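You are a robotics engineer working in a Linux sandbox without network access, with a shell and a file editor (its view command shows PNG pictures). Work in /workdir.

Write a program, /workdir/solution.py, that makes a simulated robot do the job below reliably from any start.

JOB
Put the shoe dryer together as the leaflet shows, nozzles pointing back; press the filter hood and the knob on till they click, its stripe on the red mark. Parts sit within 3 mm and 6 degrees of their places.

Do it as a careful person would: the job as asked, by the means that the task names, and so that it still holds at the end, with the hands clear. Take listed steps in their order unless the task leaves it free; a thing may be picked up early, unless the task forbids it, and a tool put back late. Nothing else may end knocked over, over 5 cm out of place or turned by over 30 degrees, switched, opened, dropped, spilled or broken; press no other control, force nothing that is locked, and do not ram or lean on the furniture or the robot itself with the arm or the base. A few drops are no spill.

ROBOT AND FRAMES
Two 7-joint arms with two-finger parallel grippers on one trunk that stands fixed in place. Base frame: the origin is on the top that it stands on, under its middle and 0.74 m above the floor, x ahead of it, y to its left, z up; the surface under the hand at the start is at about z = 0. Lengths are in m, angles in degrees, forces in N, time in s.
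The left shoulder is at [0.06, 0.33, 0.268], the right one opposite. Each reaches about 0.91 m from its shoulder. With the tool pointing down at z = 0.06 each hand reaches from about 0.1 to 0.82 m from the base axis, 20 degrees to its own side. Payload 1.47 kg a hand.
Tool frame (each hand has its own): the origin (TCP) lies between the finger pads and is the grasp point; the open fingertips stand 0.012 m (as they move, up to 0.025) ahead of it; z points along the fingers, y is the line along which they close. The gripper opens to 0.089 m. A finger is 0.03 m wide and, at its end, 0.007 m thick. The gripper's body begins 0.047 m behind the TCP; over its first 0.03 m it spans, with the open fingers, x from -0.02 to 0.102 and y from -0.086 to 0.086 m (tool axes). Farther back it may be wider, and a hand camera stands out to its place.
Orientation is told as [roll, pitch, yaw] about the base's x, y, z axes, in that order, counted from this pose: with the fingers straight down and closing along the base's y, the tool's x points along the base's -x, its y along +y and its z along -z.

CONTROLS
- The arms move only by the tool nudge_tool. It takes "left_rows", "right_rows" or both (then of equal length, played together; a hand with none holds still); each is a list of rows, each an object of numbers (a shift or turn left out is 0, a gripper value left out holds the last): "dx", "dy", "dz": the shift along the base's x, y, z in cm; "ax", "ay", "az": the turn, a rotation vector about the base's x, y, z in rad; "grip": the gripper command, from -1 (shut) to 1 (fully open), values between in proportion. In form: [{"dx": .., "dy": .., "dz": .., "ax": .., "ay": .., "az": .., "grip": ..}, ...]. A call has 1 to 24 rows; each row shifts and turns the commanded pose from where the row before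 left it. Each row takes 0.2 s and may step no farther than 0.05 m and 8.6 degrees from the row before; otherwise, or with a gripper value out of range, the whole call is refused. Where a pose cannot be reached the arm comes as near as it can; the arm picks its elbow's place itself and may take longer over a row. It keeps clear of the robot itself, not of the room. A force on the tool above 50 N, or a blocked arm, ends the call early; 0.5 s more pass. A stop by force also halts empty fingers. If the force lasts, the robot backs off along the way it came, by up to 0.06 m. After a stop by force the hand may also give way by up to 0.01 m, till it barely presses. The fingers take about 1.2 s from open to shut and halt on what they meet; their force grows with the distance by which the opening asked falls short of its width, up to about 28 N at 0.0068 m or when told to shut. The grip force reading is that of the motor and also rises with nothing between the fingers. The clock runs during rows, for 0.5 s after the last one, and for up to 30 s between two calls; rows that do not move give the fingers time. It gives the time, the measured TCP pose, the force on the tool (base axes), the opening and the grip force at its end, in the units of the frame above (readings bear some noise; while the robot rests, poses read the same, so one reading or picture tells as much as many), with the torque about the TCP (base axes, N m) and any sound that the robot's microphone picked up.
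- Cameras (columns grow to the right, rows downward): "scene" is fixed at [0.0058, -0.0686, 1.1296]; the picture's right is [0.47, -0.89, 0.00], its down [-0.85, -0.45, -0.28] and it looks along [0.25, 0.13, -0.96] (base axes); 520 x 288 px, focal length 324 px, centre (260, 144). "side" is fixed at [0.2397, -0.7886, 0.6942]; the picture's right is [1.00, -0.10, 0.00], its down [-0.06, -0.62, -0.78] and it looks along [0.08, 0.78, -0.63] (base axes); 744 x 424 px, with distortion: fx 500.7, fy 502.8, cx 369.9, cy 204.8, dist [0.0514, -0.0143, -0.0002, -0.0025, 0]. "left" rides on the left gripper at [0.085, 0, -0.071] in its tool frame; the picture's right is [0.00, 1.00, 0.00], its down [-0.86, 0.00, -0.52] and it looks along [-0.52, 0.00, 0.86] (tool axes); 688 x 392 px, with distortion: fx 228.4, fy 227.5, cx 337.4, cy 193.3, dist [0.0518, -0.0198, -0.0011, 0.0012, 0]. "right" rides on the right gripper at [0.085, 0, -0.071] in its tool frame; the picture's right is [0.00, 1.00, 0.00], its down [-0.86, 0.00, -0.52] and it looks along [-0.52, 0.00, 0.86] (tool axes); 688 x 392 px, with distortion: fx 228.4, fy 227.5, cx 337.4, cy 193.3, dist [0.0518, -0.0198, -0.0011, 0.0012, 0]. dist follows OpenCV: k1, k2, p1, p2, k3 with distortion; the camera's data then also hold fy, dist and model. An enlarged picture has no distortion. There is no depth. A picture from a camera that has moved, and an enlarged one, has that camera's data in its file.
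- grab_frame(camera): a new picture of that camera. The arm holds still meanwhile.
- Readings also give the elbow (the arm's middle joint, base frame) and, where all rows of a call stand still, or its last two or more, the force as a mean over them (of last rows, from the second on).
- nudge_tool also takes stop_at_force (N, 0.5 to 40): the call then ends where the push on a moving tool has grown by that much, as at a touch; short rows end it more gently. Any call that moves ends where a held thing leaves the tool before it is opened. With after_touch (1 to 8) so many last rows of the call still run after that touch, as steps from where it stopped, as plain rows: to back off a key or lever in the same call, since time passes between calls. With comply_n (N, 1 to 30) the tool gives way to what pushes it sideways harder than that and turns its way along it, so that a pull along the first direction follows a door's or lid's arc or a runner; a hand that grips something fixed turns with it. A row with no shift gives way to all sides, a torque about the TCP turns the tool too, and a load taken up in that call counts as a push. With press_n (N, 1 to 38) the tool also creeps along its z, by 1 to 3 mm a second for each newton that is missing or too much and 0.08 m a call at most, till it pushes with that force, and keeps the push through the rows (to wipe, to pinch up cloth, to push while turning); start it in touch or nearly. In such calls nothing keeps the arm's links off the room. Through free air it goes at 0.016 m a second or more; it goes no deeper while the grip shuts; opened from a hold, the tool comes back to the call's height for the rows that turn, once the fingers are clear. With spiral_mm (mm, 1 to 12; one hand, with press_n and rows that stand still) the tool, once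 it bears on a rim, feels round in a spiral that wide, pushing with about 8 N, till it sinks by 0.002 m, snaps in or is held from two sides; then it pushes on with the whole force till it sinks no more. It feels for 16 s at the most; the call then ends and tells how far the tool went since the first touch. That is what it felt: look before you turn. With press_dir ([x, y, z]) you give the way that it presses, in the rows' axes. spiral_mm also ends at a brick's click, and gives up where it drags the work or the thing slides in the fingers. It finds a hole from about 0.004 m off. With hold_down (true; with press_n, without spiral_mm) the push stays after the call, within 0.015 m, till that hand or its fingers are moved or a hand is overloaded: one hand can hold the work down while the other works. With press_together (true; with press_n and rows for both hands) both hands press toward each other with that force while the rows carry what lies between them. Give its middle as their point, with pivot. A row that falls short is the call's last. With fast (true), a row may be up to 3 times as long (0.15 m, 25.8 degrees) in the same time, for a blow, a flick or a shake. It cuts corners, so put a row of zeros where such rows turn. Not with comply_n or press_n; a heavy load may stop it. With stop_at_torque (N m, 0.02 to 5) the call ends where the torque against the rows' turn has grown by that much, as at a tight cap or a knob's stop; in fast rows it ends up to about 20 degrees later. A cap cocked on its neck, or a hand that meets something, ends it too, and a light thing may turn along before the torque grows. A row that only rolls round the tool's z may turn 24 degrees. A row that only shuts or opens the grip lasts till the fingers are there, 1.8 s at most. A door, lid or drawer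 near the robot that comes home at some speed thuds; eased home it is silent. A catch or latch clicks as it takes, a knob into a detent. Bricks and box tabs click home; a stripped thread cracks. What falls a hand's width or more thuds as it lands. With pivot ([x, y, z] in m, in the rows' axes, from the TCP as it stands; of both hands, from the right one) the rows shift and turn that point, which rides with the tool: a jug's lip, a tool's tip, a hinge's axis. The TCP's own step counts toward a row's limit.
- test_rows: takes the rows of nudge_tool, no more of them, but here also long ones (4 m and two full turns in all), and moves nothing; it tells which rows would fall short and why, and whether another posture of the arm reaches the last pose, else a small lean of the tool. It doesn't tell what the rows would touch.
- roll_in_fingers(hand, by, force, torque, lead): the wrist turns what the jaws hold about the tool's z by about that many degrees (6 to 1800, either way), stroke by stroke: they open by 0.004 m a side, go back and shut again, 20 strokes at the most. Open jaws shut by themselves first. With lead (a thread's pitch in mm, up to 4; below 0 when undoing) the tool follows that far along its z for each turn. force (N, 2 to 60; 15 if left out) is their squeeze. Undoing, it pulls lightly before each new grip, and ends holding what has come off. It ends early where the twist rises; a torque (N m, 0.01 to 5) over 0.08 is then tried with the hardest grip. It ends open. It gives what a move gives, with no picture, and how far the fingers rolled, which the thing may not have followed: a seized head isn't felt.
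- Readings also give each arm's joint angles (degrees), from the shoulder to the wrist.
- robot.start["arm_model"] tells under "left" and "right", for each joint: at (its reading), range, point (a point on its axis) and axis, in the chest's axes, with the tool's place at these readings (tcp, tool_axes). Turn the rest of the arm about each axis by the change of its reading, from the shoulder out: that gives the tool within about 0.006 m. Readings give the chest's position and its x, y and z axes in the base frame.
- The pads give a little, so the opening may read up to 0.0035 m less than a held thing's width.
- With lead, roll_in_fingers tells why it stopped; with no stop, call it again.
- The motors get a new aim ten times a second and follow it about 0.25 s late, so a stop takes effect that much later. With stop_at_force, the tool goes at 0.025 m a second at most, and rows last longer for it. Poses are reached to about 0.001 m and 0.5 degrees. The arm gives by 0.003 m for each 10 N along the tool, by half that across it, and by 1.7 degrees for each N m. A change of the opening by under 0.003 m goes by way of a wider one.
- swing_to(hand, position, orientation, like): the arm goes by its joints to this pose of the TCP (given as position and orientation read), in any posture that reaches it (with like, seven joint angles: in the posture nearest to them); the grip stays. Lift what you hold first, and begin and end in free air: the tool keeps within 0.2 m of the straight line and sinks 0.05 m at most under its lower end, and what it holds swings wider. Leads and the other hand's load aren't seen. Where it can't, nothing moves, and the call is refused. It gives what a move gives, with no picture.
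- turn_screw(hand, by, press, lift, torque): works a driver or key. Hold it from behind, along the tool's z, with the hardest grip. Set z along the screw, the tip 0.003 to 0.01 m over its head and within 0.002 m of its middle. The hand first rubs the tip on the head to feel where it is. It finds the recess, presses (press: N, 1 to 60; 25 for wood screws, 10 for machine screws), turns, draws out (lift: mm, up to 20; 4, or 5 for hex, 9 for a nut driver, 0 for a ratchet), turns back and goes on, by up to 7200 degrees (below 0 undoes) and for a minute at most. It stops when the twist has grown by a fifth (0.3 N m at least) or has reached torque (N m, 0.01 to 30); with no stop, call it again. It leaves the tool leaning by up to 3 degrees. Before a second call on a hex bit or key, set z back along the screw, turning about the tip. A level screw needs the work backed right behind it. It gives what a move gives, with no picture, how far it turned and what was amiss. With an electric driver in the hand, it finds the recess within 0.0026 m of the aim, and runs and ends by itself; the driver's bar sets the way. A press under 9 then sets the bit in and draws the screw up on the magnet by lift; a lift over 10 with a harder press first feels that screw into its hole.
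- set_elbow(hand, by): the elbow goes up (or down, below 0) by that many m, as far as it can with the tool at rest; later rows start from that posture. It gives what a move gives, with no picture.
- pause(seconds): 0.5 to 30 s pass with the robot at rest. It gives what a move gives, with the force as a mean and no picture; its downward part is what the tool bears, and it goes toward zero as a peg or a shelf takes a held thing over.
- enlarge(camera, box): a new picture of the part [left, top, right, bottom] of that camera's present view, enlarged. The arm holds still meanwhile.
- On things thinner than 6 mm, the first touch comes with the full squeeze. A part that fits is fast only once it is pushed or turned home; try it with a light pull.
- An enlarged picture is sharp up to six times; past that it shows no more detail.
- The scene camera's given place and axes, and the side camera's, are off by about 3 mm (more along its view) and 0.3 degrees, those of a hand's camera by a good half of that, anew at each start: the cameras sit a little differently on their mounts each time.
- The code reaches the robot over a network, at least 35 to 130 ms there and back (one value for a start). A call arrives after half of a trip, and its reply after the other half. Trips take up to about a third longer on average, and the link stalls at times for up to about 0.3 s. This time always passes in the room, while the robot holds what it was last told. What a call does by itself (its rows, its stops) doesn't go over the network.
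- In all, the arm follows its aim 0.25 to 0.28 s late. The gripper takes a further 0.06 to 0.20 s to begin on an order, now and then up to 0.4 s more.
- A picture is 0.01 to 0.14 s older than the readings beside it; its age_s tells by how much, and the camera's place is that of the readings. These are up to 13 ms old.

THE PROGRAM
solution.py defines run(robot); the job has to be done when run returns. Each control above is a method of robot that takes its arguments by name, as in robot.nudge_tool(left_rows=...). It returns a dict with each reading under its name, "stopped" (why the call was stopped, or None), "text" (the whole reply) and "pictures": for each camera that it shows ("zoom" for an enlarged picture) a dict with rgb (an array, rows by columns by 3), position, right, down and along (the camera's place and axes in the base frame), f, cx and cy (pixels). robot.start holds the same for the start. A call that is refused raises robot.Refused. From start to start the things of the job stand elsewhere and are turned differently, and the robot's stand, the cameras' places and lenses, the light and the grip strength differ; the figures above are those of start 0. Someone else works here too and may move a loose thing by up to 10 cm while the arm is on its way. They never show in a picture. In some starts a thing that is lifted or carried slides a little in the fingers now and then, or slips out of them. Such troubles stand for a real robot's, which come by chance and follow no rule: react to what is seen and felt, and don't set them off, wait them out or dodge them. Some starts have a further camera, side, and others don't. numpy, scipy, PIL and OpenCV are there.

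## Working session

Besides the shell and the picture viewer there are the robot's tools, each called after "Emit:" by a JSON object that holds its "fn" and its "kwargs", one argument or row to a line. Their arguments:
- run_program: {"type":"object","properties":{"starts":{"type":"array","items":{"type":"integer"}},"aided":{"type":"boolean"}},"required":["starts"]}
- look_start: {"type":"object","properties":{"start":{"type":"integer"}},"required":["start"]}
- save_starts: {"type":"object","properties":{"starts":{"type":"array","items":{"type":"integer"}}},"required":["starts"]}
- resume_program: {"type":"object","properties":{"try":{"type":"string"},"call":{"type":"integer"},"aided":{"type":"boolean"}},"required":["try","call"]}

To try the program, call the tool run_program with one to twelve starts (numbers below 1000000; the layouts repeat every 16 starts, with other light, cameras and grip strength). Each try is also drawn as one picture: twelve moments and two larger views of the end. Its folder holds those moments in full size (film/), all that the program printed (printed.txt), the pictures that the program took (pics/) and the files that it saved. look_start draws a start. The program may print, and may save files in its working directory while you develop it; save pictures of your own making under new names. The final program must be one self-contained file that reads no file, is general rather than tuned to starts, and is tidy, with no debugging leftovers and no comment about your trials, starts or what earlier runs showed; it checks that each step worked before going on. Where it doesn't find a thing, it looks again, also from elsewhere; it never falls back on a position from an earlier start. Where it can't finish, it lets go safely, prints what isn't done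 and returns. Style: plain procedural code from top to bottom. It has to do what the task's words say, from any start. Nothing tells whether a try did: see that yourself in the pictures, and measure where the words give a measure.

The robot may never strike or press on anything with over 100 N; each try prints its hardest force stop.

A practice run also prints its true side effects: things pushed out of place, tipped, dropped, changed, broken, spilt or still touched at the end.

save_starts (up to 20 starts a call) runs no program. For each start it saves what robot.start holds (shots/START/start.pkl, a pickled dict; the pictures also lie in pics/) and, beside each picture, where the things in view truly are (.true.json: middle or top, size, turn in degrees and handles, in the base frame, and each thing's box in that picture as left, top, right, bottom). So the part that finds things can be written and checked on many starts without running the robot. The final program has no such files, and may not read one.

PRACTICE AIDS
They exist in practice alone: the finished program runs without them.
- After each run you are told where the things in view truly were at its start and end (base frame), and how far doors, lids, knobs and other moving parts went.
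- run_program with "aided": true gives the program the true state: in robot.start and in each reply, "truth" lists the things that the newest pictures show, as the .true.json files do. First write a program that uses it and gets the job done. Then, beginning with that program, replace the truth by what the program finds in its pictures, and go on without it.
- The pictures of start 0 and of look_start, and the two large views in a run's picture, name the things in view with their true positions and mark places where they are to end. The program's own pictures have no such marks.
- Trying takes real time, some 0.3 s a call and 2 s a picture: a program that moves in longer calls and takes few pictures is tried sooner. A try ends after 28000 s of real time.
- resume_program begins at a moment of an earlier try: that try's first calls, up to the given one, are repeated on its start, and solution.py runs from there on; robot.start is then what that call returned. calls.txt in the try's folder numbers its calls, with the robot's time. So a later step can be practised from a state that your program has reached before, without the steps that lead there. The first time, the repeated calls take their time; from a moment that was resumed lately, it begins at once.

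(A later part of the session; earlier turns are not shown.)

View /workdir/pics/m.png

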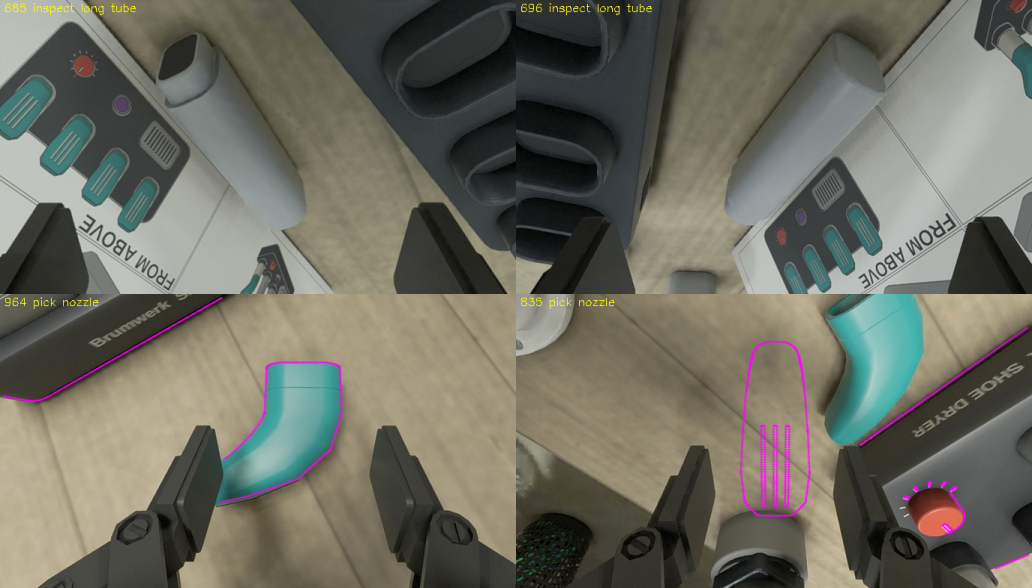

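```bash
cd /workdir; ls; wc -l src/*; cat final.sh b.sh
```

```text
b.sh
build.sh
dev
final.sh
final_021.py
pics
runs
shots
solution.py
src
src_014
src_017
src_020
src_025
start0
  278 src/a_models.py
  137 src/b_arm.py
  175 src/c_eyes.py
  167 src/d_search.py
   93 src/dev_tools.py
  293 src/e_plan.py
  631 src/f_job.py
   55 src/x_drop.py
   20 src/x_reach.py
   16 src/x_survey.py
 1865 total
#!/bin/bash
# final build: the six source files without their #dev lines
cd /workdir/src; cat a_models.py b_arm.py c_eyes.py d_search.py e_plan.py f_job.py | grep -v '#dev$' > ../solution.py; cd ..
python - <<'P'
import re
s=open('/workdir/solution.py').read()
s=s.replace('except S.robot.Refused as refusal:','except S.robot.Refused:')
s=re.sub(r'\n{4,}','\n\n\n',s).rstrip('\n')+'\n'
open('/workdir/solution.py','w').write(s)
P
python -m pyflakes solution.py; python -c "import solution"; wc solution.py; awk 'length>130' solution.py | wc -l; grep -n -i "dev\b\|DEV\.\|log(" solution.py | grep -v np.log
#!/bin/bash
cd /workdir; ./build.sh a_models.py b_arm.py c_eyes.py d_search.py e_plan.py f_job.py; python -m pyflakes solution.py 2>/dev/null | head
```

```bash
cd /workdir; cat src/a_models* src/b_arm*
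```

```text
"""Put the shoe dryer together.

The hand cameras survey the table, and the outline of each part is fitted to their pictures. Then, in the
leaflet's order, each part is looked at, picked up, measured in the fingers, set into its place and checked.
Lengths are in mm, angles in degrees, and poses are 4 x 4 matrices in the base frame.
"""
import re
from itertools import product
from types import SimpleNamespace

import cv2
import numpy as np
from numpy.linalg import inv, norm
from scipy.spatial import ConvexHull
from scipy.spatial.transform import Rotation

S = SimpleNamespace()  # the robot, its latest readings and what is known of the table
SIDE = {"left": 1, "right": -1}


class Trouble(Exception):
    """A step didn't work."""


def need(condition, complaint):
    if not condition:
        raise Trouble(complaint)


# ---------------------------------------------------------------- poses

def turn(axis, degrees):
    return Rotation.from_rotvec(np.multiply.outer(degrees, np.eye(3)["xyz".index(axis)]), degrees=True).as_matrix()


def pose(position=(0, 0, 0), rotation=np.eye(3)):
    T = np.eye(4)
    T[:3, :3], T[:3, 3] = rotation, position
    return T


def level(x, y, z=0, yaw=0):
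    return pose((x, y, z), turn("z", yaw))


def pointing_down(yaw, pitch=0):
    return turn("z", yaw) @ turn("y", pitch + 180)


def raised(T, by):
    return level(0, 0, by) @ T


def twist(x):
    """The pose for a shift and a rotation vector, given as six numbers."""
    return pose(x[:3], Rotation.from_rotvec(x[3:6], degrees=True).as_matrix())


def moved(T, points):
    return np.asarray(points, float) @ T[:3, :3].T + T[:3, 3]


def apart(A, B):
    """The shift and the rotation vector that lead from pose A to pose B."""
    return B[:3, 3] - A[:3, 3], Rotation.from_matrix(B[:3, :3] @ A[:3, :3].T).as_rotvec(degrees=True)


def unit(v):
    return v / np.maximum(norm(v, axis=-1, keepdims=True), 1e-9)


# ---------------------------------------------------------------- the shapes of the parts

# How red, green and blue change across an edge, from outside to inside. ANY stands for any change.
LIGHT, DARK, ANY = (0.3, 0.4, 0.3), (-0.3, -0.4, -0.3), (0, 0, 0)
RED, TEAL, PURPLE, YELLOW, PALE = (1, -1, 0), (-1, 0.5, 0.5), (0.2, -1, 0.8), (0.5, 0.5, -1), (0, 0, 1)


def ring(width, length, radius, z, x=0, y=0):
    """A level rectangle with rounded corners."""
    radius = min(radius, width / 2 - 0.02, length / 2 - 0.02)
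    angle = np.radians(np.add.outer([0, 90, 180, 270], np.linspace(0, 90, 7))).ravel()
    return np.c_[x + np.repeat([1, -1, -1, 1], 7) * (width / 2 - radius) + radius * np.cos(angle),
                 y + np.repeat([1, 1, -1, -1], 7) * (length / 2 - radius) + radius * np.sin(angle), np.full(28, z)]


def disc(radius, z, x=0, y=0):
    return ring(2 * radius, 2 * radius, radius, z, x, y)


def bar(width, length, z, x=0, y=0):
    return np.array([[1, 1, 0], [-1, 1, 0], [-1, -1, 0], [1, -1, 0]]) * [width / 2, length / 2, 0] + [x, y, z]


def mark(corners, colour, facing=(0, 0, 1), scale=0):
    """The edges of a patch, each as start, end, its two faces' normals, colour and the pixels a mm it takes to see it."""
    rest = np.tile([*facing, *np.negative(facing), *colour, scale], (len(corners), 1))
    return np.c_[corners, np.roll(corners, -1, 0), rest]


def outline(rings, colour):
    """The edges of the body through these rings. One shows where its first face is seen and its second is not."""
    here = np.array(rings)
    ahead = np.roll(here, -1, 1)
    sides = unit(np.cross(ahead[1:] - here[:-1], here[1:] - ahead[:-1]))
    ends = unit(np.cross(here, ahead).sum(1, keepdims=True)).repeat(here.shape[1], 1)
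    faces = np.concatenate([-ends[:1], sides, ends[-1:]])
    around = np.concatenate([here, ahead, faces[1:], faces[:-1]], 2)
    along = np.concatenate([here[:-1], here[1:], np.roll(sides, 1, 1), sides], 2)
    edges = np.concatenate([around, along]).reshape(-1, 12)
    edges = np.r_[edges, edges[:, [3, 4, 5, 0, 1, 2, 9, 10, 11, 6, 7, 8]]]
    return np.c_[edges, np.tile([*colour, 0], (len(edges), 1))]


def convex(points):
    middle = points.mean(0)
    return SimpleNamespace(points=points, planes=np.unique(ConvexHull(points).equations.round(4), axis=0),
                           middle=middle, radius=norm(points - middle, axis=1).max())


def shape(name, bodies, edges, **more):
    """A kind of thing: convex pieces that fill it, and points 1.5 mm apart along its edges."""
    edges = np.concatenate(edges)
    step = edges[:, 3:6] - edges[:, :3]
    counts = np.round(norm(step, axis=1) / 1.5 + 0.3).astype(int)
    which = np.repeat(np.arange(len(edges)), counts)
    share = np.concatenate([(np.arange(n) + 0.5) / n for n in counts if n])[:, None]
    pieces = [convex(np.concatenate(rings[i:i + 2])) for rings in bodies for i in range(len(rings) - 1)
              if abs(rings[i + 1][:, 2].mean() - rings[i][:, 2].mean()) > 0.1]
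    corners = np.concatenate([piece.points for piece in pieces])
    return SimpleNamespace(name=name, pieces=pieces, corners=corners, middle=(corners.min(0) + corners.max(0)) / 2,
                           points=edges[which, :3] + share * step[which], tangents=unit(step[which]),
                           front=edges[which, 6:9], back=edges[which, 9:12], colours=edges[which, 12:15],
                           scales=edges[which, 15], **more)


def rests(sides):
    """The ways in which a prism can rest, each as a tip about x after a turn about its own axis."""
    return [(0, 0)] + [(90, spin) for spin in range(0, 360, 360 // sides)] + [(180, 0)]


def resting(kind, tip, spin):
    """The pose of a part that rests like this on the table, with its middle over the origin."""
    T = pose(rotation=turn("x", tip) @ turn("z", spin))
    return level(*-moved(T, kind.middle)[:2], -moved(T, kind.corners)[:, 2].min()) @ T


DECK = 56
TRAY, WELL, DIAL = (-88, -42), (12, -42), (95, -42)
SOCKETS = [(-117, 40), (-39, 40), (39, 40), (117, 40)]


def base_shape():
    body = [ring(308.4, 162.6, 21.4, 4), ring(308.4, 162.6, 21.4, 53.8), ring(305, 159.2, 19.7, DECK)]
    bodies, edges = [body], [outline(body, DARK), mark(moved(level(*DIAL), bar(2.7, 7.8, DECK, 0, 21.2)), RED)]
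    edges += [mark(moved(level(*DIAL, 0, -30 * i), bar(1.3, 4.3, DECK, 0, 19.4)), LIGHT) for i in range(1, 10)]
    collars = [(TRAY, 76.2, 46.3, 8.1, 1.8, 66), (WELL, 33.2, 33.2, 16.6, 2.1, 72)]
    for at, width, length, radius, wall, top in collars + [(at, 40.8, 54.8, 16.5, 1.55, 76) for at in SOCKETS]:
        bodies.append([ring(width, length, radius, z, *at) for z in (DECK, top)])
        edges += [mark(bodies[-1][1], LIGHT), mark(ring(width - 2 * wall, length - 2 * wall, radius - wall, top, *at), DARK)]
    return shape("base", bodies, edges, symmetry=360)


def filter_shape():
    body = [ring(69.8, 39.8, 4.9, z) for z in (0, 20.2)]
    pleats = [mark(bar(3.0, 31.7, 20.4, 4.84 * i), PALE, scale=1) for i in range(-6, 7)]
    return shape("filter", [body], [outline(body, YELLOW)] + pleats, symmetry=180, entry=10, rests=rests(4),
                 grips=[(0, 40, 0, 11.5, 0), (90, 70, 0, 11.5, 1.5)], waists=[(0, 40, 0, 10), (90, 70, 0, 10)])


def hood_shape():
    body = [ring(83, 53, 11.5, 0), ring(83, 53, 11.5, 23.4), ring(80.1, 50.1, 10, 24.9)]
    slots = [mark(bar(3.64, 34, 25, 7.5 * i), DARK) for i in range(-4, 5)]
    hollow = mark(ring(78, 48, 9, 0)[::-1], DARK, (0, 0, -1))
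    return shape("filter hood", [body], [outline(body, ANY), hollow] + slots, symmetry=180, entry=20, rests=rests(4),
                 grips=[(0, 53, 0, 6, 0), (90, 83, 0, 6, 6)], waists=[(0, 53, 0, 12), (90, 83, 0, 12)])


def cartridge_shape():
    body = [disc(12.5, 0), disc(12.5, 32.5), disc(10.9, 32.51), disc(10.9, 39.5)]
    return shape("cartridge", [body], [outline(body, PURPLE)], symmetry=30, entry=16, rests=rests(12),
                 grips=[(yaw, 25, 0, 19, 0) for yaw in range(0, 180, 30)],
                 waists=[(yaw, 25, 0, 20) for yaw in range(0, 180, 30)])


def knob_shape():
    body = [disc(15.9, 0), disc(15.9, 16.8), disc(15.2, 17.8)]
    stripe, hole = mark(bar(2.53, 10.56, 18.4, 0, 8.3), PALE), mark(disc(4, 0)[::-1], DARK, (0, 0, -1))
    return shape("knob", [body], [outline(body, RED), stripe, hole], symmetry=360, entry=10, rests=rests(8),
                 grips=[(yaw, 32, 0, 4, 0) for yaw in range(0, 180, 45)],
                 waists=[(yaw, 32, 0, 9) for yaw in range(0, 180, 45)])


def tube_shape(name, shoulder):
    body = [ring(34, 48, 13, 0), ring(34, 48, 13, shoulder), ring(28.4, 42.2, 10, shoulder + 0.01),
            ring(28.4, 42.2, 10, shoulder + 11), ring(26.4, 40.2, 9, shoulder + 13.8)]
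    return shape(name, [body], [outline(body, ANY), mark(ring(22, 36, 7, shoulder + 14), DARK)],
                 symmetry=180, entry=20, rests=rests(4), shoulder=shoulder,
                 grips=[(90, 34, 0, shoulder - 28, 0), (0, 48, 0, shoulder - 28, 0.3),
                        (90, 34, 0, shoulder - 14, 1.5), (0, 48, 0, shoulder - 14, 1.8),
                        (90, 34, -8, shoulder - 16, 4), (90, 34, 8, shoulder - 16, 4)],
                 waists=[(yaw, width, 0, shoulder - below) for yaw, width in ((0, 48), (90, 34)) for below in (15, 40)])


def nozzle_shape():
    """The spout points along y."""
    sections = [(0, 0, 0, 49.4, 35.8, 13.6), (0.1, 29.9, 0, 49.8, 36.3, 14.3), (4.8, 43.5, 22.6, 47.2, 37.4, 14.2),
                (17.8, 56.8, 43.4, 38.7, 40.1, 12), (37.75, 67.7, 63.1, 25, 42.8, 6.5),
                (56, 75, 67, 18.25, 39.2, 4.8), (64, 77.9, 70.1, 13.5, 26.9, 5.1)]
    body = [moved(pose((0, y, z), turn("x", -lean)), ring(width, length, radius, 0))
            for y, z, lean, length, width, radius in sections]
    line = np.array([(0, 2.8, 70.1), (0, 30.7, 80.9), (0, 51.8, 85.35)])
    slots = [mark(np.r_[line + (x + 1, 0, 0), line[::-1] + (x - 1, 0, 0)], (0, -0.5, -0.5), (0, -0.3, 0.95))
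             for x in (-7.04, 0, 7.04)]
    socket = mark(ring(30.5, 44.5, 11, 0)[::-1], DARK, (0, 0, -1))
    return shape("nozzle", [body], [outline(body, TEAL), socket] + slots, symmetry=360, entry=14,
                 rests=[(0, 0), (30, 0), (-60, 0), (90, 90), (90, 270), (136, 0)],
                 grips=[(90, 40, 2, 22, 0), (90, 40, 4, 30, 1)], waists=[(90, 40, 6, 40), (90, 37, 2, 28), (0, 53, 1.7, 15)])


# symmetry: the smallest turn that leaves a part as it was; entry: how far it slides in or on;
# grips: the closing direction, the width there, the place along y, the fingertips' height and a cost;
# waists: where to hold it when it has fallen, as closing direction, width, and the place along y and z.
BASE, FILTER, HOOD, CARTRIDGE, KNOB = base_shape(), filter_shape(), hood_shape(), cartridge_shape(), knob_shape()
LONG_TUBE, SHORT_TUBE, NOZZLE = tube_shape("long tube", 125), tube_shape("short tube", 75), nozzle_shape()
COLUMN = SimpleNamespace(pieces=[convex(np.r_[disc(66, 0), disc(66, 330)])])
POST = SimpleNamespace(pieces=[convex(np.r_[disc(50, 0), disc(50, 100)]),
                               convex(np.r_[ring(190, 48, 8, 100, -27), ring(190, 48, 8, 148, -27)]),
                               convex(np.r_[ring(120, 46, 23, 148, -37), ring(120, 46, 23, 900, -37)])])


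# ---------------------------------------------------------------- the shape of the hand

FULL_OPENING = 88.8


def tips_ahead(opening):
    """How far the fingertips stand ahead of the TCP: the fingers swing on links."""
    return np.sqrt(55 ** 2 - (opening / 2 - 9) ** 2) - 30


def finger_boxes(narrow, wide):
    """The room that the fingers and their links take between two openings, as opposite corners."""
    boxes = []
    for side in (1, -1):
        for near, far, thick in ((0, 10, 7), (10, 38, 14), (38, 46, 21), (46, 57, 35), (57, 100, 50)):
            inner = narrow / 2 if near < 38 else narrow / 2 - 2 * (near - 38)
            boxes.append([(-15, side * inner, tips_ahead(wide) - far),
                          (15, side * min(wide / 2 + thick, 88), tips_ahead(narrow) - near)])
    return boxes


HAND_BOXES = [[(-25, -54, -100), (32, 54, -45)], [(-40, -54, -250), (40, 54, -100)], [(-58, -20, -122), (-30, 20, -78)],
              [(72, -23, -98), (112, 23, -60)], [(32, -10, -125), (80, 10, -85)]]


def box_points(box, spacing):
    """Points all over a box's surface."""
    lines = [np.linspace(a, b, int(abs(b - a) / spacing) + 2) for a, b in zip(*box)]
    points = np.stack(np.meshgrid(*lines), -1).reshape(-1, 3)
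    return points[(np.isclose(points, box[0]) | np.isclose(points, box[1])).any(1)]


def finger_pieces(width):
    """The palm, the fingers and their links, as far as they block the hand camera's view."""
    half, tip = width / 2, tips_ahead(width)
    finger = [(half + 0.5, tip - 1), (half + 6, tip - 1), (half + 13, tip - 24), (half + 14, tip - 42), (half + 0.5, tip - 42)]
    link = [(half + 3, tip - 42), (half + 10, tip - 36), (half + 18, tip - 42), (half + 30, tip - 57), (60, -62), (18, -60)]
    return [convex(box_points([(-22, -54, -100), (23, 54, -48)], 1000))] + [
        convex(np.array([(x, side * y, z) for x in (-14.5, 14.5) for y, z in corners]))
        for corners in (finger, link) for side in (1, -1)]


def hand_points(narrow, wide):
    return np.concatenate([box_points(box, 8) for box in finger_boxes(narrow, wide)]
                          + [box_points(box, 14) for box in HAND_BOXES])


# ---------------------------------------------------------------- the arms

# Joints 5 and 6 are kept well inside their ranges, so that the wrist never has to flip over.
JOINT_RANGE = np.array([[-175, 175], [-116, 118], [-175, 175], [-3, 181], [-100, 100], [0, 178], [-175, 175]])
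UPPER_ARM, FOREARM, WRIST = np.array([52.5, 0, 293]), np.array([-77.6, 0, 342.5]), np.array([-76, 0, 246.8])
TRAVEL_HEIGHT = 420


def shoulder(hand):
    return np.array([60, 330 * SIDE[hand], 268])


def command(name, **arguments):
    reply = getattr(S.robot, name)(**arguments)
    if "left_position" in reply:
        S.readings = reply
    for sound in re.findall(r"\b(snap|click|pop)\b", " ".join(re.findall("heard:.*", reply["text"]))):
        S.clicked = sound != "pop"
    dev_call(name, arguments, reply)  #dev
    return reply


def tool(hand):
    lean = Rotation.from_euler("xyz", S.readings[hand + "_orientation"], degrees=True).as_matrix()
    return pose(1000 * np.array(S.readings[hand + "_position"]), lean @ pointing_down(0))


def opening(hand):
    return 1000 * S.readings[hand + "_opening"]


def joints(hand):
    return np.array(S.readings[hand + "_joint angles"], float)


def arm_at(hand, angles):
    """The elbow, the wrist and the tool's pose at these joint angles."""
    q = np.array(angles)
    q[::2] *= -SIDE[hand]
    upper = turn("z", q[0]) @ turn("y", q[1]) @ turn("z", q[2])
    fore = upper @ turn("y", q[3])
    last = fore @ turn("z", q[4]) @ turn("y", q[5])
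    elbow, wrist, tcp = shoulder(hand) + np.cumsum([upper @ UPPER_ARM, fore @ FOREARM, last @ WRIST], 0)
    return elbow, wrist, pose(tcp, last @ turn("z", q[6] - 180))


def postures(hand, T):
    """The joint angles that reach a pose, and how awkward each set is, the easiest first."""
    q7 = np.arange(-174.0, 175, 3)
    wrist = T[:3, :3] @ turn("z", 180 - q7)
    reach = T[:3, 3] - wrist @ WRIST - shoulder(hand)
    bend = ((reach ** 2).sum(1) - UPPER_ARM @ UPPER_ARM - FOREARM @ FOREARM) / (2 * norm(UPPER_ARM) * norm(FOREARM))
    q4 = np.degrees(np.arccos(bend.clip(-1, 1)) + np.arctan2(*UPPER_ARM[::2]) - np.arctan2(*FOREARM[::2]))
    in_fore, in_wrist = turn("y", -q4) @ UPPER_ARM + FOREARM, np.einsum("nji,nj->ni", wrist, reach)
    slope = in_fore[:, 2] / np.hypot(in_wrist[:, 0], in_wrist[:, 2])
    q6 = np.degrees(-np.arccos(slope.clip(-1, 1)) - np.arctan2(in_wrist[:, 0], in_wrist[:, 2]))
    across = np.einsum("nij,nj->ni", turn("y", q6), in_wrist)
    q5 = np.degrees(np.arctan2(0, in_fore[:, 0]) - np.arctan2(across[:, 1], across[:, 0]))
    upper = wrist @ turn("y", -q6) @ turn("z", -q5) @ turn("y", -q4)
    q1, q2, q3 = np.degrees([np.arctan2(upper[:, 1, 2], upper[:, 0, 2]), np.arccos(upper[:, 2, 2].clip(-1, 1)),
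                             np.arctan2(upper[:, 2, 1], -upper[:, 2, 0])])
    q = np.r_[np.c_[q1, q2, q3, q4, q5, q6, q7], np.c_[q1 + 180, -q2, q3 + 180, q4, q5, q6, q7]]
    q[:, ::2] = (180 - SIDE[hand] * q[:, ::2]) % 360 - 180
    q[:, 5] = (q[:, 5] + 135) % 360 - 135
    room = np.minimum(q - JOINT_RANGE[:, 0], JOINT_RANGE[:, 1] - q).min(1)
    cost = ((q[:, [2, 4]] / 70) ** 2).sum(1) + (np.maximum(0, 15 - room) / 8) ** 2 + (q[:, 0] / 200) ** 2
    cost[(room < 2) | np.tile((abs(bend) > 0.97) | (abs(slope) > 1), 2)] = np.inf
    order = np.argsort(cost)[:np.isfinite(cost).sum()]
    return q[order], cost[order]


def nearest_posture(hand, T, like):
    q, cost = postures(hand, T)
    return q[np.argmin(norm(q - like, axis=1) / 30 + cost)] if len(q) else None


def rows_between(A, B, step, angle=6):
    """Rows that lead straight from one pose to another, in steps of at most this length and angle."""
    shift, spin = apart(A, B)
    count = int(max(norm(shift) / step, norm(spin) / angle)) + 1
    values = np.r_[shift / 10, np.radians(spin)] / count
    return [dict(zip(("dx", "dy", "dz", "ax", "ay", "az"), values.tolist()))] * count


def in_reach(hand, T):
    """Whether the robot says that the arm, in the posture planned for it, can go down to this pose from above."""
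    above = nearest_posture(hand, raised(T, 120), postures(hand, T)[0][0])
    way = [tool(hand)] + [arm_at(hand, q)[2] for q in np.linspace(joints(hand), above, 9)[1:]]
    way += [raised(T, by) for by in (90, 60, 30, 0)]
    rows = [rows_between(A, B, 5000, 360)[0] for A, B in zip(way, way[1:])]
    short = re.search(r"fall short: row (?:\d+, )*(\d+)", command("test_rows", **{hand + "_rows": rows})["text"])
    return not short or int(short[1]) <= len(rows) - 4


def glide(hand, T, step=30, touch=None):
    """Move straight to a pose and come to rest. Tells whether nothing stopped the hand."""
    rows = rows_between(tool(hand), T, step) + [{"dz": 0}] * 3
    guard = {"stop_at_force": touch} if touch else {}
    for first in range(0, len(rows), 24):
        if command("nudge_tool", **{hand + "_rows": rows[first:first + 24]}, **guard)["stopped"]:
            return False
    return True


def swing(hand, T, like=None):
    """Go to a pose by the joints and come to rest. Tells whether the hand got there."""
    if like is None:
        q = postures(hand, T)[0]
        if not len(q):
            return False
        like = q[0]
    lean = Rotation.from_matrix(T[:3, :3] @ pointing_down(0).T).as_euler("xyz", degrees=True)
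    try:
        reply = command("swing_to", hand=hand, position=(T[:3, 3] / 1000).tolist(), orientation=lean.tolist(),
                        like=like.tolist())
    except S.robot.Refused as refusal:
        log("swing refused", dev_sag(hand, like), joints(hand).round(), like.round())  #dev
        return False
    command("pause", seconds=0.6)
    return not reply["stopped"] and norm(apart(tool(hand), T)[0]) < 10


def set_opening(hand, width):
    grip = float(np.clip(2 * width / FULL_OPENING - 1, -1, 1))
    command("nudge_tool", **{hand + "_rows": [{"grip": grip}] + [{"dz": 0}] * 3})


def rise(hand, height):
    """Go straight up to this height, unless the hand is there already."""
    here = tool(hand)
    return here[2, 3] > height - 5 or glide(hand, raised(here, height - here[2, 3]))


def parking(hand):
    return pose((280, 450 * SIDE[hand], TRAVEL_HEIGHT), pointing_down(180))
```

```bash
cd /workdir; cat src/c_eyes.py src/d_search.py
```

```text
# ---------------------------------------------------------------- pictures

def camera_pose(picture):
    return pose(1000 * np.array(picture["position"]), np.c_[picture["right"], picture["down"], picture["along"]])


def take_shot(hand, around=None):
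    """An undistorted picture from a hand: its whole view, or the part of it that shows these points."""
    lens = S.robot.start["pictures"][hand]
    size = np.array(lens["rgb"].shape[1::-1])
    middle, half = size / 2, size / 2
    if around is not None:
        seen = moved(inv(tool(hand) @ S.mount[hand]), around)
        pixels = (lens["f"] * seen[:, :2] / np.maximum(seen[:, 2:], 20) + (lens["cx"], lens["cy"])).clip(0, size)
        half = size * np.clip((np.ptp(pixels, axis=0) / size).max() * 1.05, 1 / 6, 1) / 2
        middle = np.clip((pixels.min(0) + pixels.max(0)) / 2, half, size - half)
    box = np.r_[middle - half, middle + half].round().astype(int).tolist()
    picture = command("enlarge", camera=hand, box=box)["pictures"]["zoom"]
    shot = SimpleNamespace(hand=hand, rgb=picture["rgb"], f=picture["f"], tool=tool(hand), smooth={},
                           centre=np.array([picture["cx"], picture["cy"]]) - 0.5, fingers=finger_pieces(opening(hand)))
    shot.opening = opening(hand); dev_shot(shot)  #dev
    return shot


def surroundings(T, kind, margin):
    """The corners of a box around a thing."""
    return moved(T, box_points((kind.corners.min(0) - margin, kind.corners.max(0) + margin), 1000))


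def eye(shot):
    """The pose of the camera that took a shot."""
    return shot.tool @ S.mount[shot.hand]


def project(shot, points):
    seen = moved(inv(eye(shot)), points)
    return shot.centre + shot.f * seen[..., :2] / np.maximum(seen[..., 2:], 1)


def colours_at(shot, pixels, blur):
    blur = round(4 * blur) / 4
    if blur not in shot.smooth:
        shot.smooth[blur] = cv2.GaussianBlur(shot.rgb.astype(np.float32), (0, 0), blur)
    return cv2.remap(shot.smooth[blur], pixels.astype(np.float32), None, cv2.INTER_LINEAR, None, cv2.BORDER_REPLICATE)


def viewpoint(hand, target, distance, yaw, pitch):
    """The tool pose that puts a point in the middle of the hand's picture."""
    camera = pose(rotation=pointing_down(yaw, pitch)) @ S.mount[hand]
    return pose(target - camera[:3, 3] - distance * camera[:3, 2], pointing_down(yaw, pitch))


# ---------------------------------------------------------------- fitting a shape to pictures

def hidden(pieces, T, shot, points, margin):
    """Which points lie behind these convex pieces, grown by a margin and set at pose T."""
    start = moved(inv(T), eye(shot)[:3, 3])
    rays = moved(inv(T), points) - start
    result = np.zeros(len(points), bool)
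    for piece in pieces:
        share = np.clip(rays @ (piece.middle - start) / (rays ** 2).sum(1), 0, 1)
        near = norm(start + share[:, None] * rays - piece.middle, axis=1) < piece.radius + margin
        if near.any():
            slope = rays[near] @ piece.planes[:, :3].T + 1e-9
            crossing = (margin - piece.planes @ np.r_[start, 1]) / slope
            result[near] |= np.where(slope < 0, crossing, 0).max(1) < np.where(slope > 0, crossing, 1).min(1).clip(max=1)
    return result


def seen_edges(shot, kind, T, others):
    """The edge points of a thing that a picture shows, with their pixels and outward directions."""
    sight = moved(inv(T), eye(shot)[:3, 3]) - kind.points
    index = np.flatnonzero(((kind.front * sight).sum(1) > 0) & ((kind.back * sight).sum(1) < 0))
    points = moved(T, kind.points[index])
    pixels = project(shot, points)
    scale = shot.f / moved(inv(eye(shot)), points)[:, 2]
    shown = ((pixels > 4) & (pixels < np.array(shot.rgb.shape[1::-1]) - 5)).all(1) & (scale > kind.scales[index])
    for pieces, at, margin in [(shot.fingers, shot.tool, 1.2), (kind.pieces, T, -0.6)] + [
            (other.kind.pieces, other.pose, 1) for other in others]:
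        shown[shown] = ~hidden(pieces, at, shot, points[shown], margin)
    index, points, pixels, scale = index[shown], points[shown], pixels[shown], scale[shown]
    along = unit(project(shot, points + 0.1 * kind.tangents[index] @ T[:3, :3].T) - pixels)
    return SimpleNamespace(count=len(index), points=points, pixels=pixels, along=along, scale=scale,
                           outward=along @ [[0, 1], [-1, 0]], colours=kind.colours[index])


def likeness(shots, kind, T, others):
    """How well the pictures' edges run along a thing's edges, from about 0 to 1, and how many points tell."""
    marks = [np.zeros(0)]
    for shot in shots:
        edges = seen_edges(shot, kind, T, others)
        if edges.count:
            blur = max(0.75, 0.4 * np.median(edges.scale))
            steps = blur * np.stack([edges.outward, -edges.outward, edges.along, -edges.along], 1)
            around = colours_at(shot, edges.pixels[:, None] + steps, blur)
            across, along = around[:, 1] - around[:, 0], around[:, 3] - around[:, 2]
            a, b = (across * edges.colours).sum(1), (along * edges.colours).sum(1)
            a2, b2 = (across ** 2).mean(1), (along ** 2).mean(1)
            marks.append(np.where(edges.colours.any(1), a * abs(a) / (a * a + b * b + 30), (a2 - b2) / (a2 + b2 + 30)))
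    marks = np.concatenate(marks)
    return marks.sum() / (len(marks) + 10), len(marks)


def edge_offsets(shot, edges, reach):
    """How far outward of each edge point the picture's edge lies, and how clear it is."""
    span = max(2.5, reach * np.median(edges.scale))
    step = max(0.75, span / 8)
    offsets = step * np.arange(-int(span / step) - 2, int(span / step) + 3)
    line = colours_at(shot, edges.pixels[:, None] + offsets[:, None] * edges.outward[:, None], step)
    change = line[:, :-2] - line[:, 2:]
    strength = np.where(edges.colours.any(1)[:, None], (change * edges.colours[:, None]).sum(2), norm(change, axis=2) * 0.6)
    before, here, after = strength[:, :-2], strength[:, 1:-1], strength[:, 2:]
    peaks = np.where((here >= before) & (here > after) & (here > 0), here, 0)
    best = np.arange(edges.count), (np.sqrt(peaks) * np.exp(-(offsets[2:-2] / span) ** 2)).argmax(1)
    between = (before - after)[best] / np.minimum(2 * (before - 2 * here + after)[best], -1e-6)
    return (offsets[2:-2][best[1]] + step * between.clip(-1, 1)) / edges.scale, peaks[best] ** 2 / (peaks[best] ** 2 + 36)


def leverage(frame, points, directions):
    """How far points go along these directions for each mm and degree that a frame moves."""
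    R = frame[:3, :3]
    return np.c_[directions @ R, np.radians(np.cross(points - frame[:3, 3], directions) @ R)]


STANDING, LYING = (30, 30, 0, 0, 0, 30), (30, 30, 10, 10, 10, 30)


def fit(shots, kind, T, others, reaches, freedom=STANDING, frame=None, calibrate=False):
    """Move a pose until the thing's edges lie on the pictures' edges, seeking them within each reach in turn.

    freedom tells how far it may well be off, along and about the axes of the frame. With calibrate, the
    mount of the camera that took the pictures is put right as well.
    """
    frame = pose(T[:3, 3]) if frame is None else frame
    spread = np.r_[freedom, np.array([2, 2, 3, 0.3, 0.3, 0.3]) * calibrate]
    total = np.zeros(12)
    for reach in reaches:
        rows = [np.zeros((0, 15))]
        for shot in shots:
            edges = seen_edges(shot, kind, T, others)
            if edges.count:
                offset, clear = edge_offsets(shot, edges, reach)
                slant = -((edges.pixels - shot.centre) * edges.outward).sum(1) / shot.f
                directions = np.c_[edges.outward, slant] @ eye(shot)[:3, :3].T
                rows.append(np.c_[leverage(frame, edges.points, directions), -leverage(eye(shot), edges.points, directions),
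                                  offset, clear, np.hypot(0.2, 0.3 / edges.scale)])
        rows = np.concatenate(rows)
        effect, (offset, clear, noise) = rows[:, :12] * spread, rows[:, 12:].T
        x = np.zeros(12)
        for tolerance in np.geomspace(reach / 2, reach / 6, 5):
            weight = 0.1 * clear / noise ** 2 / (1 + ((offset - effect @ x) / np.maximum(noise, tolerance)) ** 2)
            x = np.linalg.solve((effect.T * weight) @ effect + np.eye(12), effect.T @ (weight * offset) - total)
        total += x
        T = frame @ twist((x * spread)[:6]) @ inv(frame) @ T
        if calibrate:
            S.mount[shots[0].hand] = S.mount[shots[0].hand] @ twist((x * spread)[6:])
    return T


def fit_standing(shots, kind, T, others, reach):
    """Fit a thing that rests on the table, whichever way it is turned."""
    T = fit(shots, kind, T, others, (reach, reach / 2))
    middle = pose(moved(T, kind.middle))
    turns = (0, 180) if kind is BASE else range(-12 * (kind.symmetry // 24), kind.symmetry // 2, 12)
    T = likeliest(shots, kind, [middle @ level(0, 0, 0, yaw) @ inv(middle) @ T for yaw in turns], others)
    T = fit(shots, kind, T, others, (reach / 2, 3, 2))
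    if kind in (FILTER, HOOD):  # their stripes also match when they are off by one or two
        T = likeliest(shots, kind, [T @ level(x, 0) for x in np.arange(-15, 15.1, 0.5)], others)
    return fit(shots, kind, T, others, (2, 1.5))


def likeliest(shots, kind, poses, others):
    return max(poses, key=lambda T: likeness(shots, kind, T, others)[0])


# ---------------------------------------------------------------- searching the table

MAP_CORNER, MAP_SIZE = np.array([-200, -900]), np.array([1200, 1800])
TALLEST, NEAR_EDGE = 280, -30


def map_shape(cell):
    return tuple(MAP_SIZE[::-1] // cell)


def map_places(cell):
    return MAP_CORNER + cell * np.indices(map_shape(cell))[::-1].transpose(1, 2, 0)


def map_to_picture(shot, z, cell):
    """The matrix that takes the cells of a map at height z to a shot's pixels."""
    plane = np.array([[cell, 0, MAP_CORNER[0]], [0, cell, MAP_CORNER[1]], [0, 0, z], [0, 0, 1]])
    lens = np.array([[shot.f, 0, shot.centre[0]], [0, shot.f, shot.centre[1]], [0, 0, 1]])
    return lens @ (inv(eye(shot)) @ plane)[:3]


def from_above(shot, image, z, cell, outside=0):
    """What an image of a shot holds for each cell of a map at height z."""
    return cv2.warpPerspective(image.astype(np.float32), map_to_picture(shot, z, cell), map_shape(cell)[::-1],
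                               flags=cv2.INTER_NEAREST | cv2.WARP_INVERSE_MAP, borderValue=outside)


def paint(image, points, value):
    """Raise an image to this value within the convex outline of the points."""
    hull = cv2.convexHull(points.round().clip(-5000, 5000).astype(np.int32))
    x, y, width, height = cv2.boundingRect(hull)
    window = image[max(y, 0):max(y + height, 0), max(x, 0):max(x + width, 0)]
    if window.size:
        inside = cv2.fillConvexPoly(np.zeros(window.shape, np.uint8), hull - (max(x, 0), max(y, 0)), 1) > 0
        window[inside] = np.maximum(window[inside], value)


def ramp(value, none, full):
    return np.clip((value - none) / (full - none), 0, 1)


def sort_colours(shot, overview):
    """Note which pixels of a wide picture pass the hand, show the table, or have the colour of each kind of part.

    Colours are taken relative to the table's, which an overview shows.
    """
    height, width = shot.rgb.shape[:2]
    rays = (np.mgrid[:width:4, :height:4].T + 1.5 - shot.centre) / shot.f
    ends = moved(eye(shot), 200 * np.c_[rays.reshape(-1, 2), np.ones(rays.size // 2)])
    passing = ~hidden(shot.fingers, shot.tool, shot, ends, 3).reshape(rays.shape[:2])
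    shot.free = np.kron(passing, np.ones((4, 4), bool))[:height, :width]
    smooth = cv2.GaussianBlur(shot.rgb, (0, 0), 0.8)
    logs = np.log(smooth + np.float32(4))
    tint = np.dstack([logs[..., 0] - logs[..., 1], logs[..., 2] - logs[..., 1], logs[..., 1]])
    if overview:
        u, v = project(shot, np.mgrid[80:500:6, -450:450:6, 0:1].reshape(3, -1).T).astype(int).T
        inside = (u >= 0) & (u < width) & (v >= 0) & (v < height)
        samples = tint[v[inside], u[inside]][shot.free[v[inside], u[inside]]]
        S.tint[shot.hand] = np.median(samples[samples[:, 1] < np.percentile(samples[:, 1], 60)], 0)
    red, blue, bright = (tint - S.tint[shot.hand]).transpose(2, 0, 1)
    spot = logs[..., 1] - np.log(cv2.medianBlur(smooth[..., 1].copy(), 61) + np.float32(4))
    shot.table = shot.free & (abs(red - 0.01) < 0.055) & (abs(blue + 0.02) < 0.12) & (bright > -1.1)
    grey = ramp(red, -0.3, -0.2) * ramp(red, 0.03, -0.02) * ramp(blue, 0.03, 0.11)
    yellow = ramp(abs(red - 0.02), 0.16, 0.08) * ramp(blue, 0.14, 0.07) * ramp(np.maximum(spot, -blue), 0.08, 0.22)
    shot.hues = {"base": grey * ramp(bright, 0.1, -0.3), "filter": yellow, "filter hood": grey * ramp(bright, -1, -0.6),
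                 "cartridge": ramp(blue, 0.3, 0.45) * ramp(red, -0.05, 0.05), "knob": ramp(red, 0.12, 0.3) * ramp(blue, 0.4, 0.3),
                 "long tube": grey, "short tube": grey, "nozzle": ramp(red, -0.2, -0.4) * ramp(blue, 0, 0.1)}
    return shot


def changes(shots, earlier):
    """The shots that repeat an earlier one, with colours left only where the picture has changed since."""
    found = []
    for shot, old in product(shots, earlier):
        if shot.hand == old.hand and norm(np.concatenate(apart(shot.tool, old.tool))) < 4:
            aligned = cv2.warpPerspective(old.rgb, map_to_picture(shot, 0, 4) @ inv(map_to_picture(old, 0, 4)),
                                          shot.rgb.shape[1::-1], borderMode=cv2.BORDER_REPLICATE)
            now, then = (np.log(cv2.GaussianBlur(rgb, (0, 0), 0.8) + np.float32(8)) for rgb in (shot.rgb, aligned))
            change = norm(now - then - np.median(now - then, (0, 1)), axis=2)
            changed = ramp(cv2.morphologyEx(change, cv2.MORPH_OPEN, np.ones((3, 3))), 0.06, 0.14)
            found.append(SimpleNamespace(**{**vars(shot), "hues": {name: hue * changed for name, hue in shot.hues.items()}}))
    return found


def guesses(shots, kind, rest, count, region):
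    """Poses on the table where all pictures show a thing's colour inside it and another colour around it.

    rest is how the thing lies; region tells which cells of a 4 mm map come into question.
    """
    corners = moved(rest, kind.corners)
    radius = int(norm(corners[:, :2], axis=1).max() / 4) + 6
    heights = corners[:, 2].min() + np.ptp(corners[:, 2]) * np.array([0.2, 0.5, 0.8])
    layers = []
    for z in heights:
        votes = sum(from_above(shot, shot.hues[kind.name] * shot.free, z, 4) for shot in shots)
        layers.append((votes / (sum(from_above(shot, shot.free, z, 4) for shot in shots) + 0.3)) ** 2)
    grid = 4 * np.mgrid[-radius:radius + 1, -radius:radius + 1].T.reshape(-1, 2)
    yaws = np.arange(0, kind.symmetry if rest[2, 2] > 0.99 else 360, 6 if kind is BASE else 20)
    matches = np.zeros((len(yaws),) + map_shape(4), np.float32)
    for match, yaw in zip(matches, yaws):
        for layer, z in zip(layers, heights):
            points = moved(inv(level(0, 0, 0, yaw) @ rest), np.c_[grid, np.full(len(grid), z)])
            gap = np.min([(points @ p.planes[:, :3].T + p.planes[:, 3]).max(1) for p in kind.pieces], 0)
            within, around = gap < 0.5, (gap > 6) & (gap < 20)
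            pattern = within / max(within.sum(), 1) - around / max(around.sum(), 1)
            match += cv2.filter2D(layer, -1, pattern.reshape(2 * radius + 1, -1)) / 3
    best, found = matches.max(0) * region, []
    while len(found) < count and best.max() > 0.1:
        row, column = np.unravel_index(best.argmax(), best.shape)
        found.append(level(*(MAP_CORNER + (4 * column, 4 * row)), 0, yaws[matches[:, row, column].argmax()]) @ rest)
        cv2.circle(best, (int(column), int(row)), max(8, radius // 2), 0, -1)
    return found


def far_edge(shots):
    """The x at which the table ends and the wall begins."""
    votes = sum(from_above(shot, shot.table, 0, 4) for shot in shots)
    table = votes > 0.4 * sum(from_above(shot, shot.free, 0, 4) for shot in shots)
    share = table[(-600 - MAP_CORNER[1]) // 4:(600 - MAP_CORNER[1]) // 4].mean(0)
    x = MAP_CORNER[0] + 4 * np.arange(len(share))
    return x[(x > 400) & ((share < 0.05) | (x == x[-1]))][0]


def clutter_map(shots, things):
    """A 2 mm map of how high anything else may stand: the room that no line of sight to the table crosses."""
    heights = np.arange(0, TALLEST, 10)
    clear = np.zeros((len(heights),) + map_shape(4), bool)
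    for shot in shots:
        known = np.zeros(shot.table.shape, np.float32)
        for thing in things:
            for piece in thing.kind.pieces:
                points = moved(thing.pose, piece.points)
                paint(known, project(shot, points), points[:, 2].max())
        known = cv2.dilate(known, np.ones((7, 7)))
        table = cv2.erode(cv2.medianBlur(shot.table.astype(np.uint8), 3), np.ones((3, 3))) > 0
        ends = np.where(table, 0, np.where((known > 0) & shot.free, known, np.inf))
        for layer, z in zip(clear, heights):
            layer |= from_above(shot, ends, z, 4, np.inf) <= z
    clutter = np.where(clear, 0, heights[:, None, None] + 10).max(0).astype(np.float32)
    clutter = cv2.resize(clutter, map_shape(2)[::-1], interpolation=cv2.INTER_NEAREST)
    unknown = widened(height_map(things + fixtures()), 14) == 0
    unknown[:, :(NEAR_EDGE - MAP_CORNER[0]) // 2] = False
    footing = ~clear[0] | ~clear[8] & (map_places(4)[..., 0] > 150)  # things stand on the table or hang low over it
    footing = cv2.resize(np.uint8(footing), map_shape(2)[::-1], interpolation=cv2.INTER_NEAREST) * unknown
    return clutter * unknown * widened(cv2.morphologyEx(footing, cv2.MORPH_OPEN, np.ones((10, 10))), 30)


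def widened(heights, by):
    return cv2.dilate(heights, cv2.getStructuringElement(cv2.MORPH_ELLIPSE, (by + 1, by + 1)))


def fixtures():
    """The robot's own columns and the post of its head."""
    return [SimpleNamespace(kind=COLUMN, pose=level(*shoulder(hand)[:2])) for hand in SIDE] + [
        SimpleNamespace(kind=POST, pose=level(0, 0))]


def height_map(things):
    """A 2 mm map of how high these things stand."""
    heights = np.zeros(map_shape(2), np.float32)
    for thing in things:
        for piece in thing.kind.pieces:
            points = moved(thing.pose, piece.points)
            paint(heights, (points[:, :2] - MAP_CORNER) / 2, points[:, 2].max())
    return heights
```

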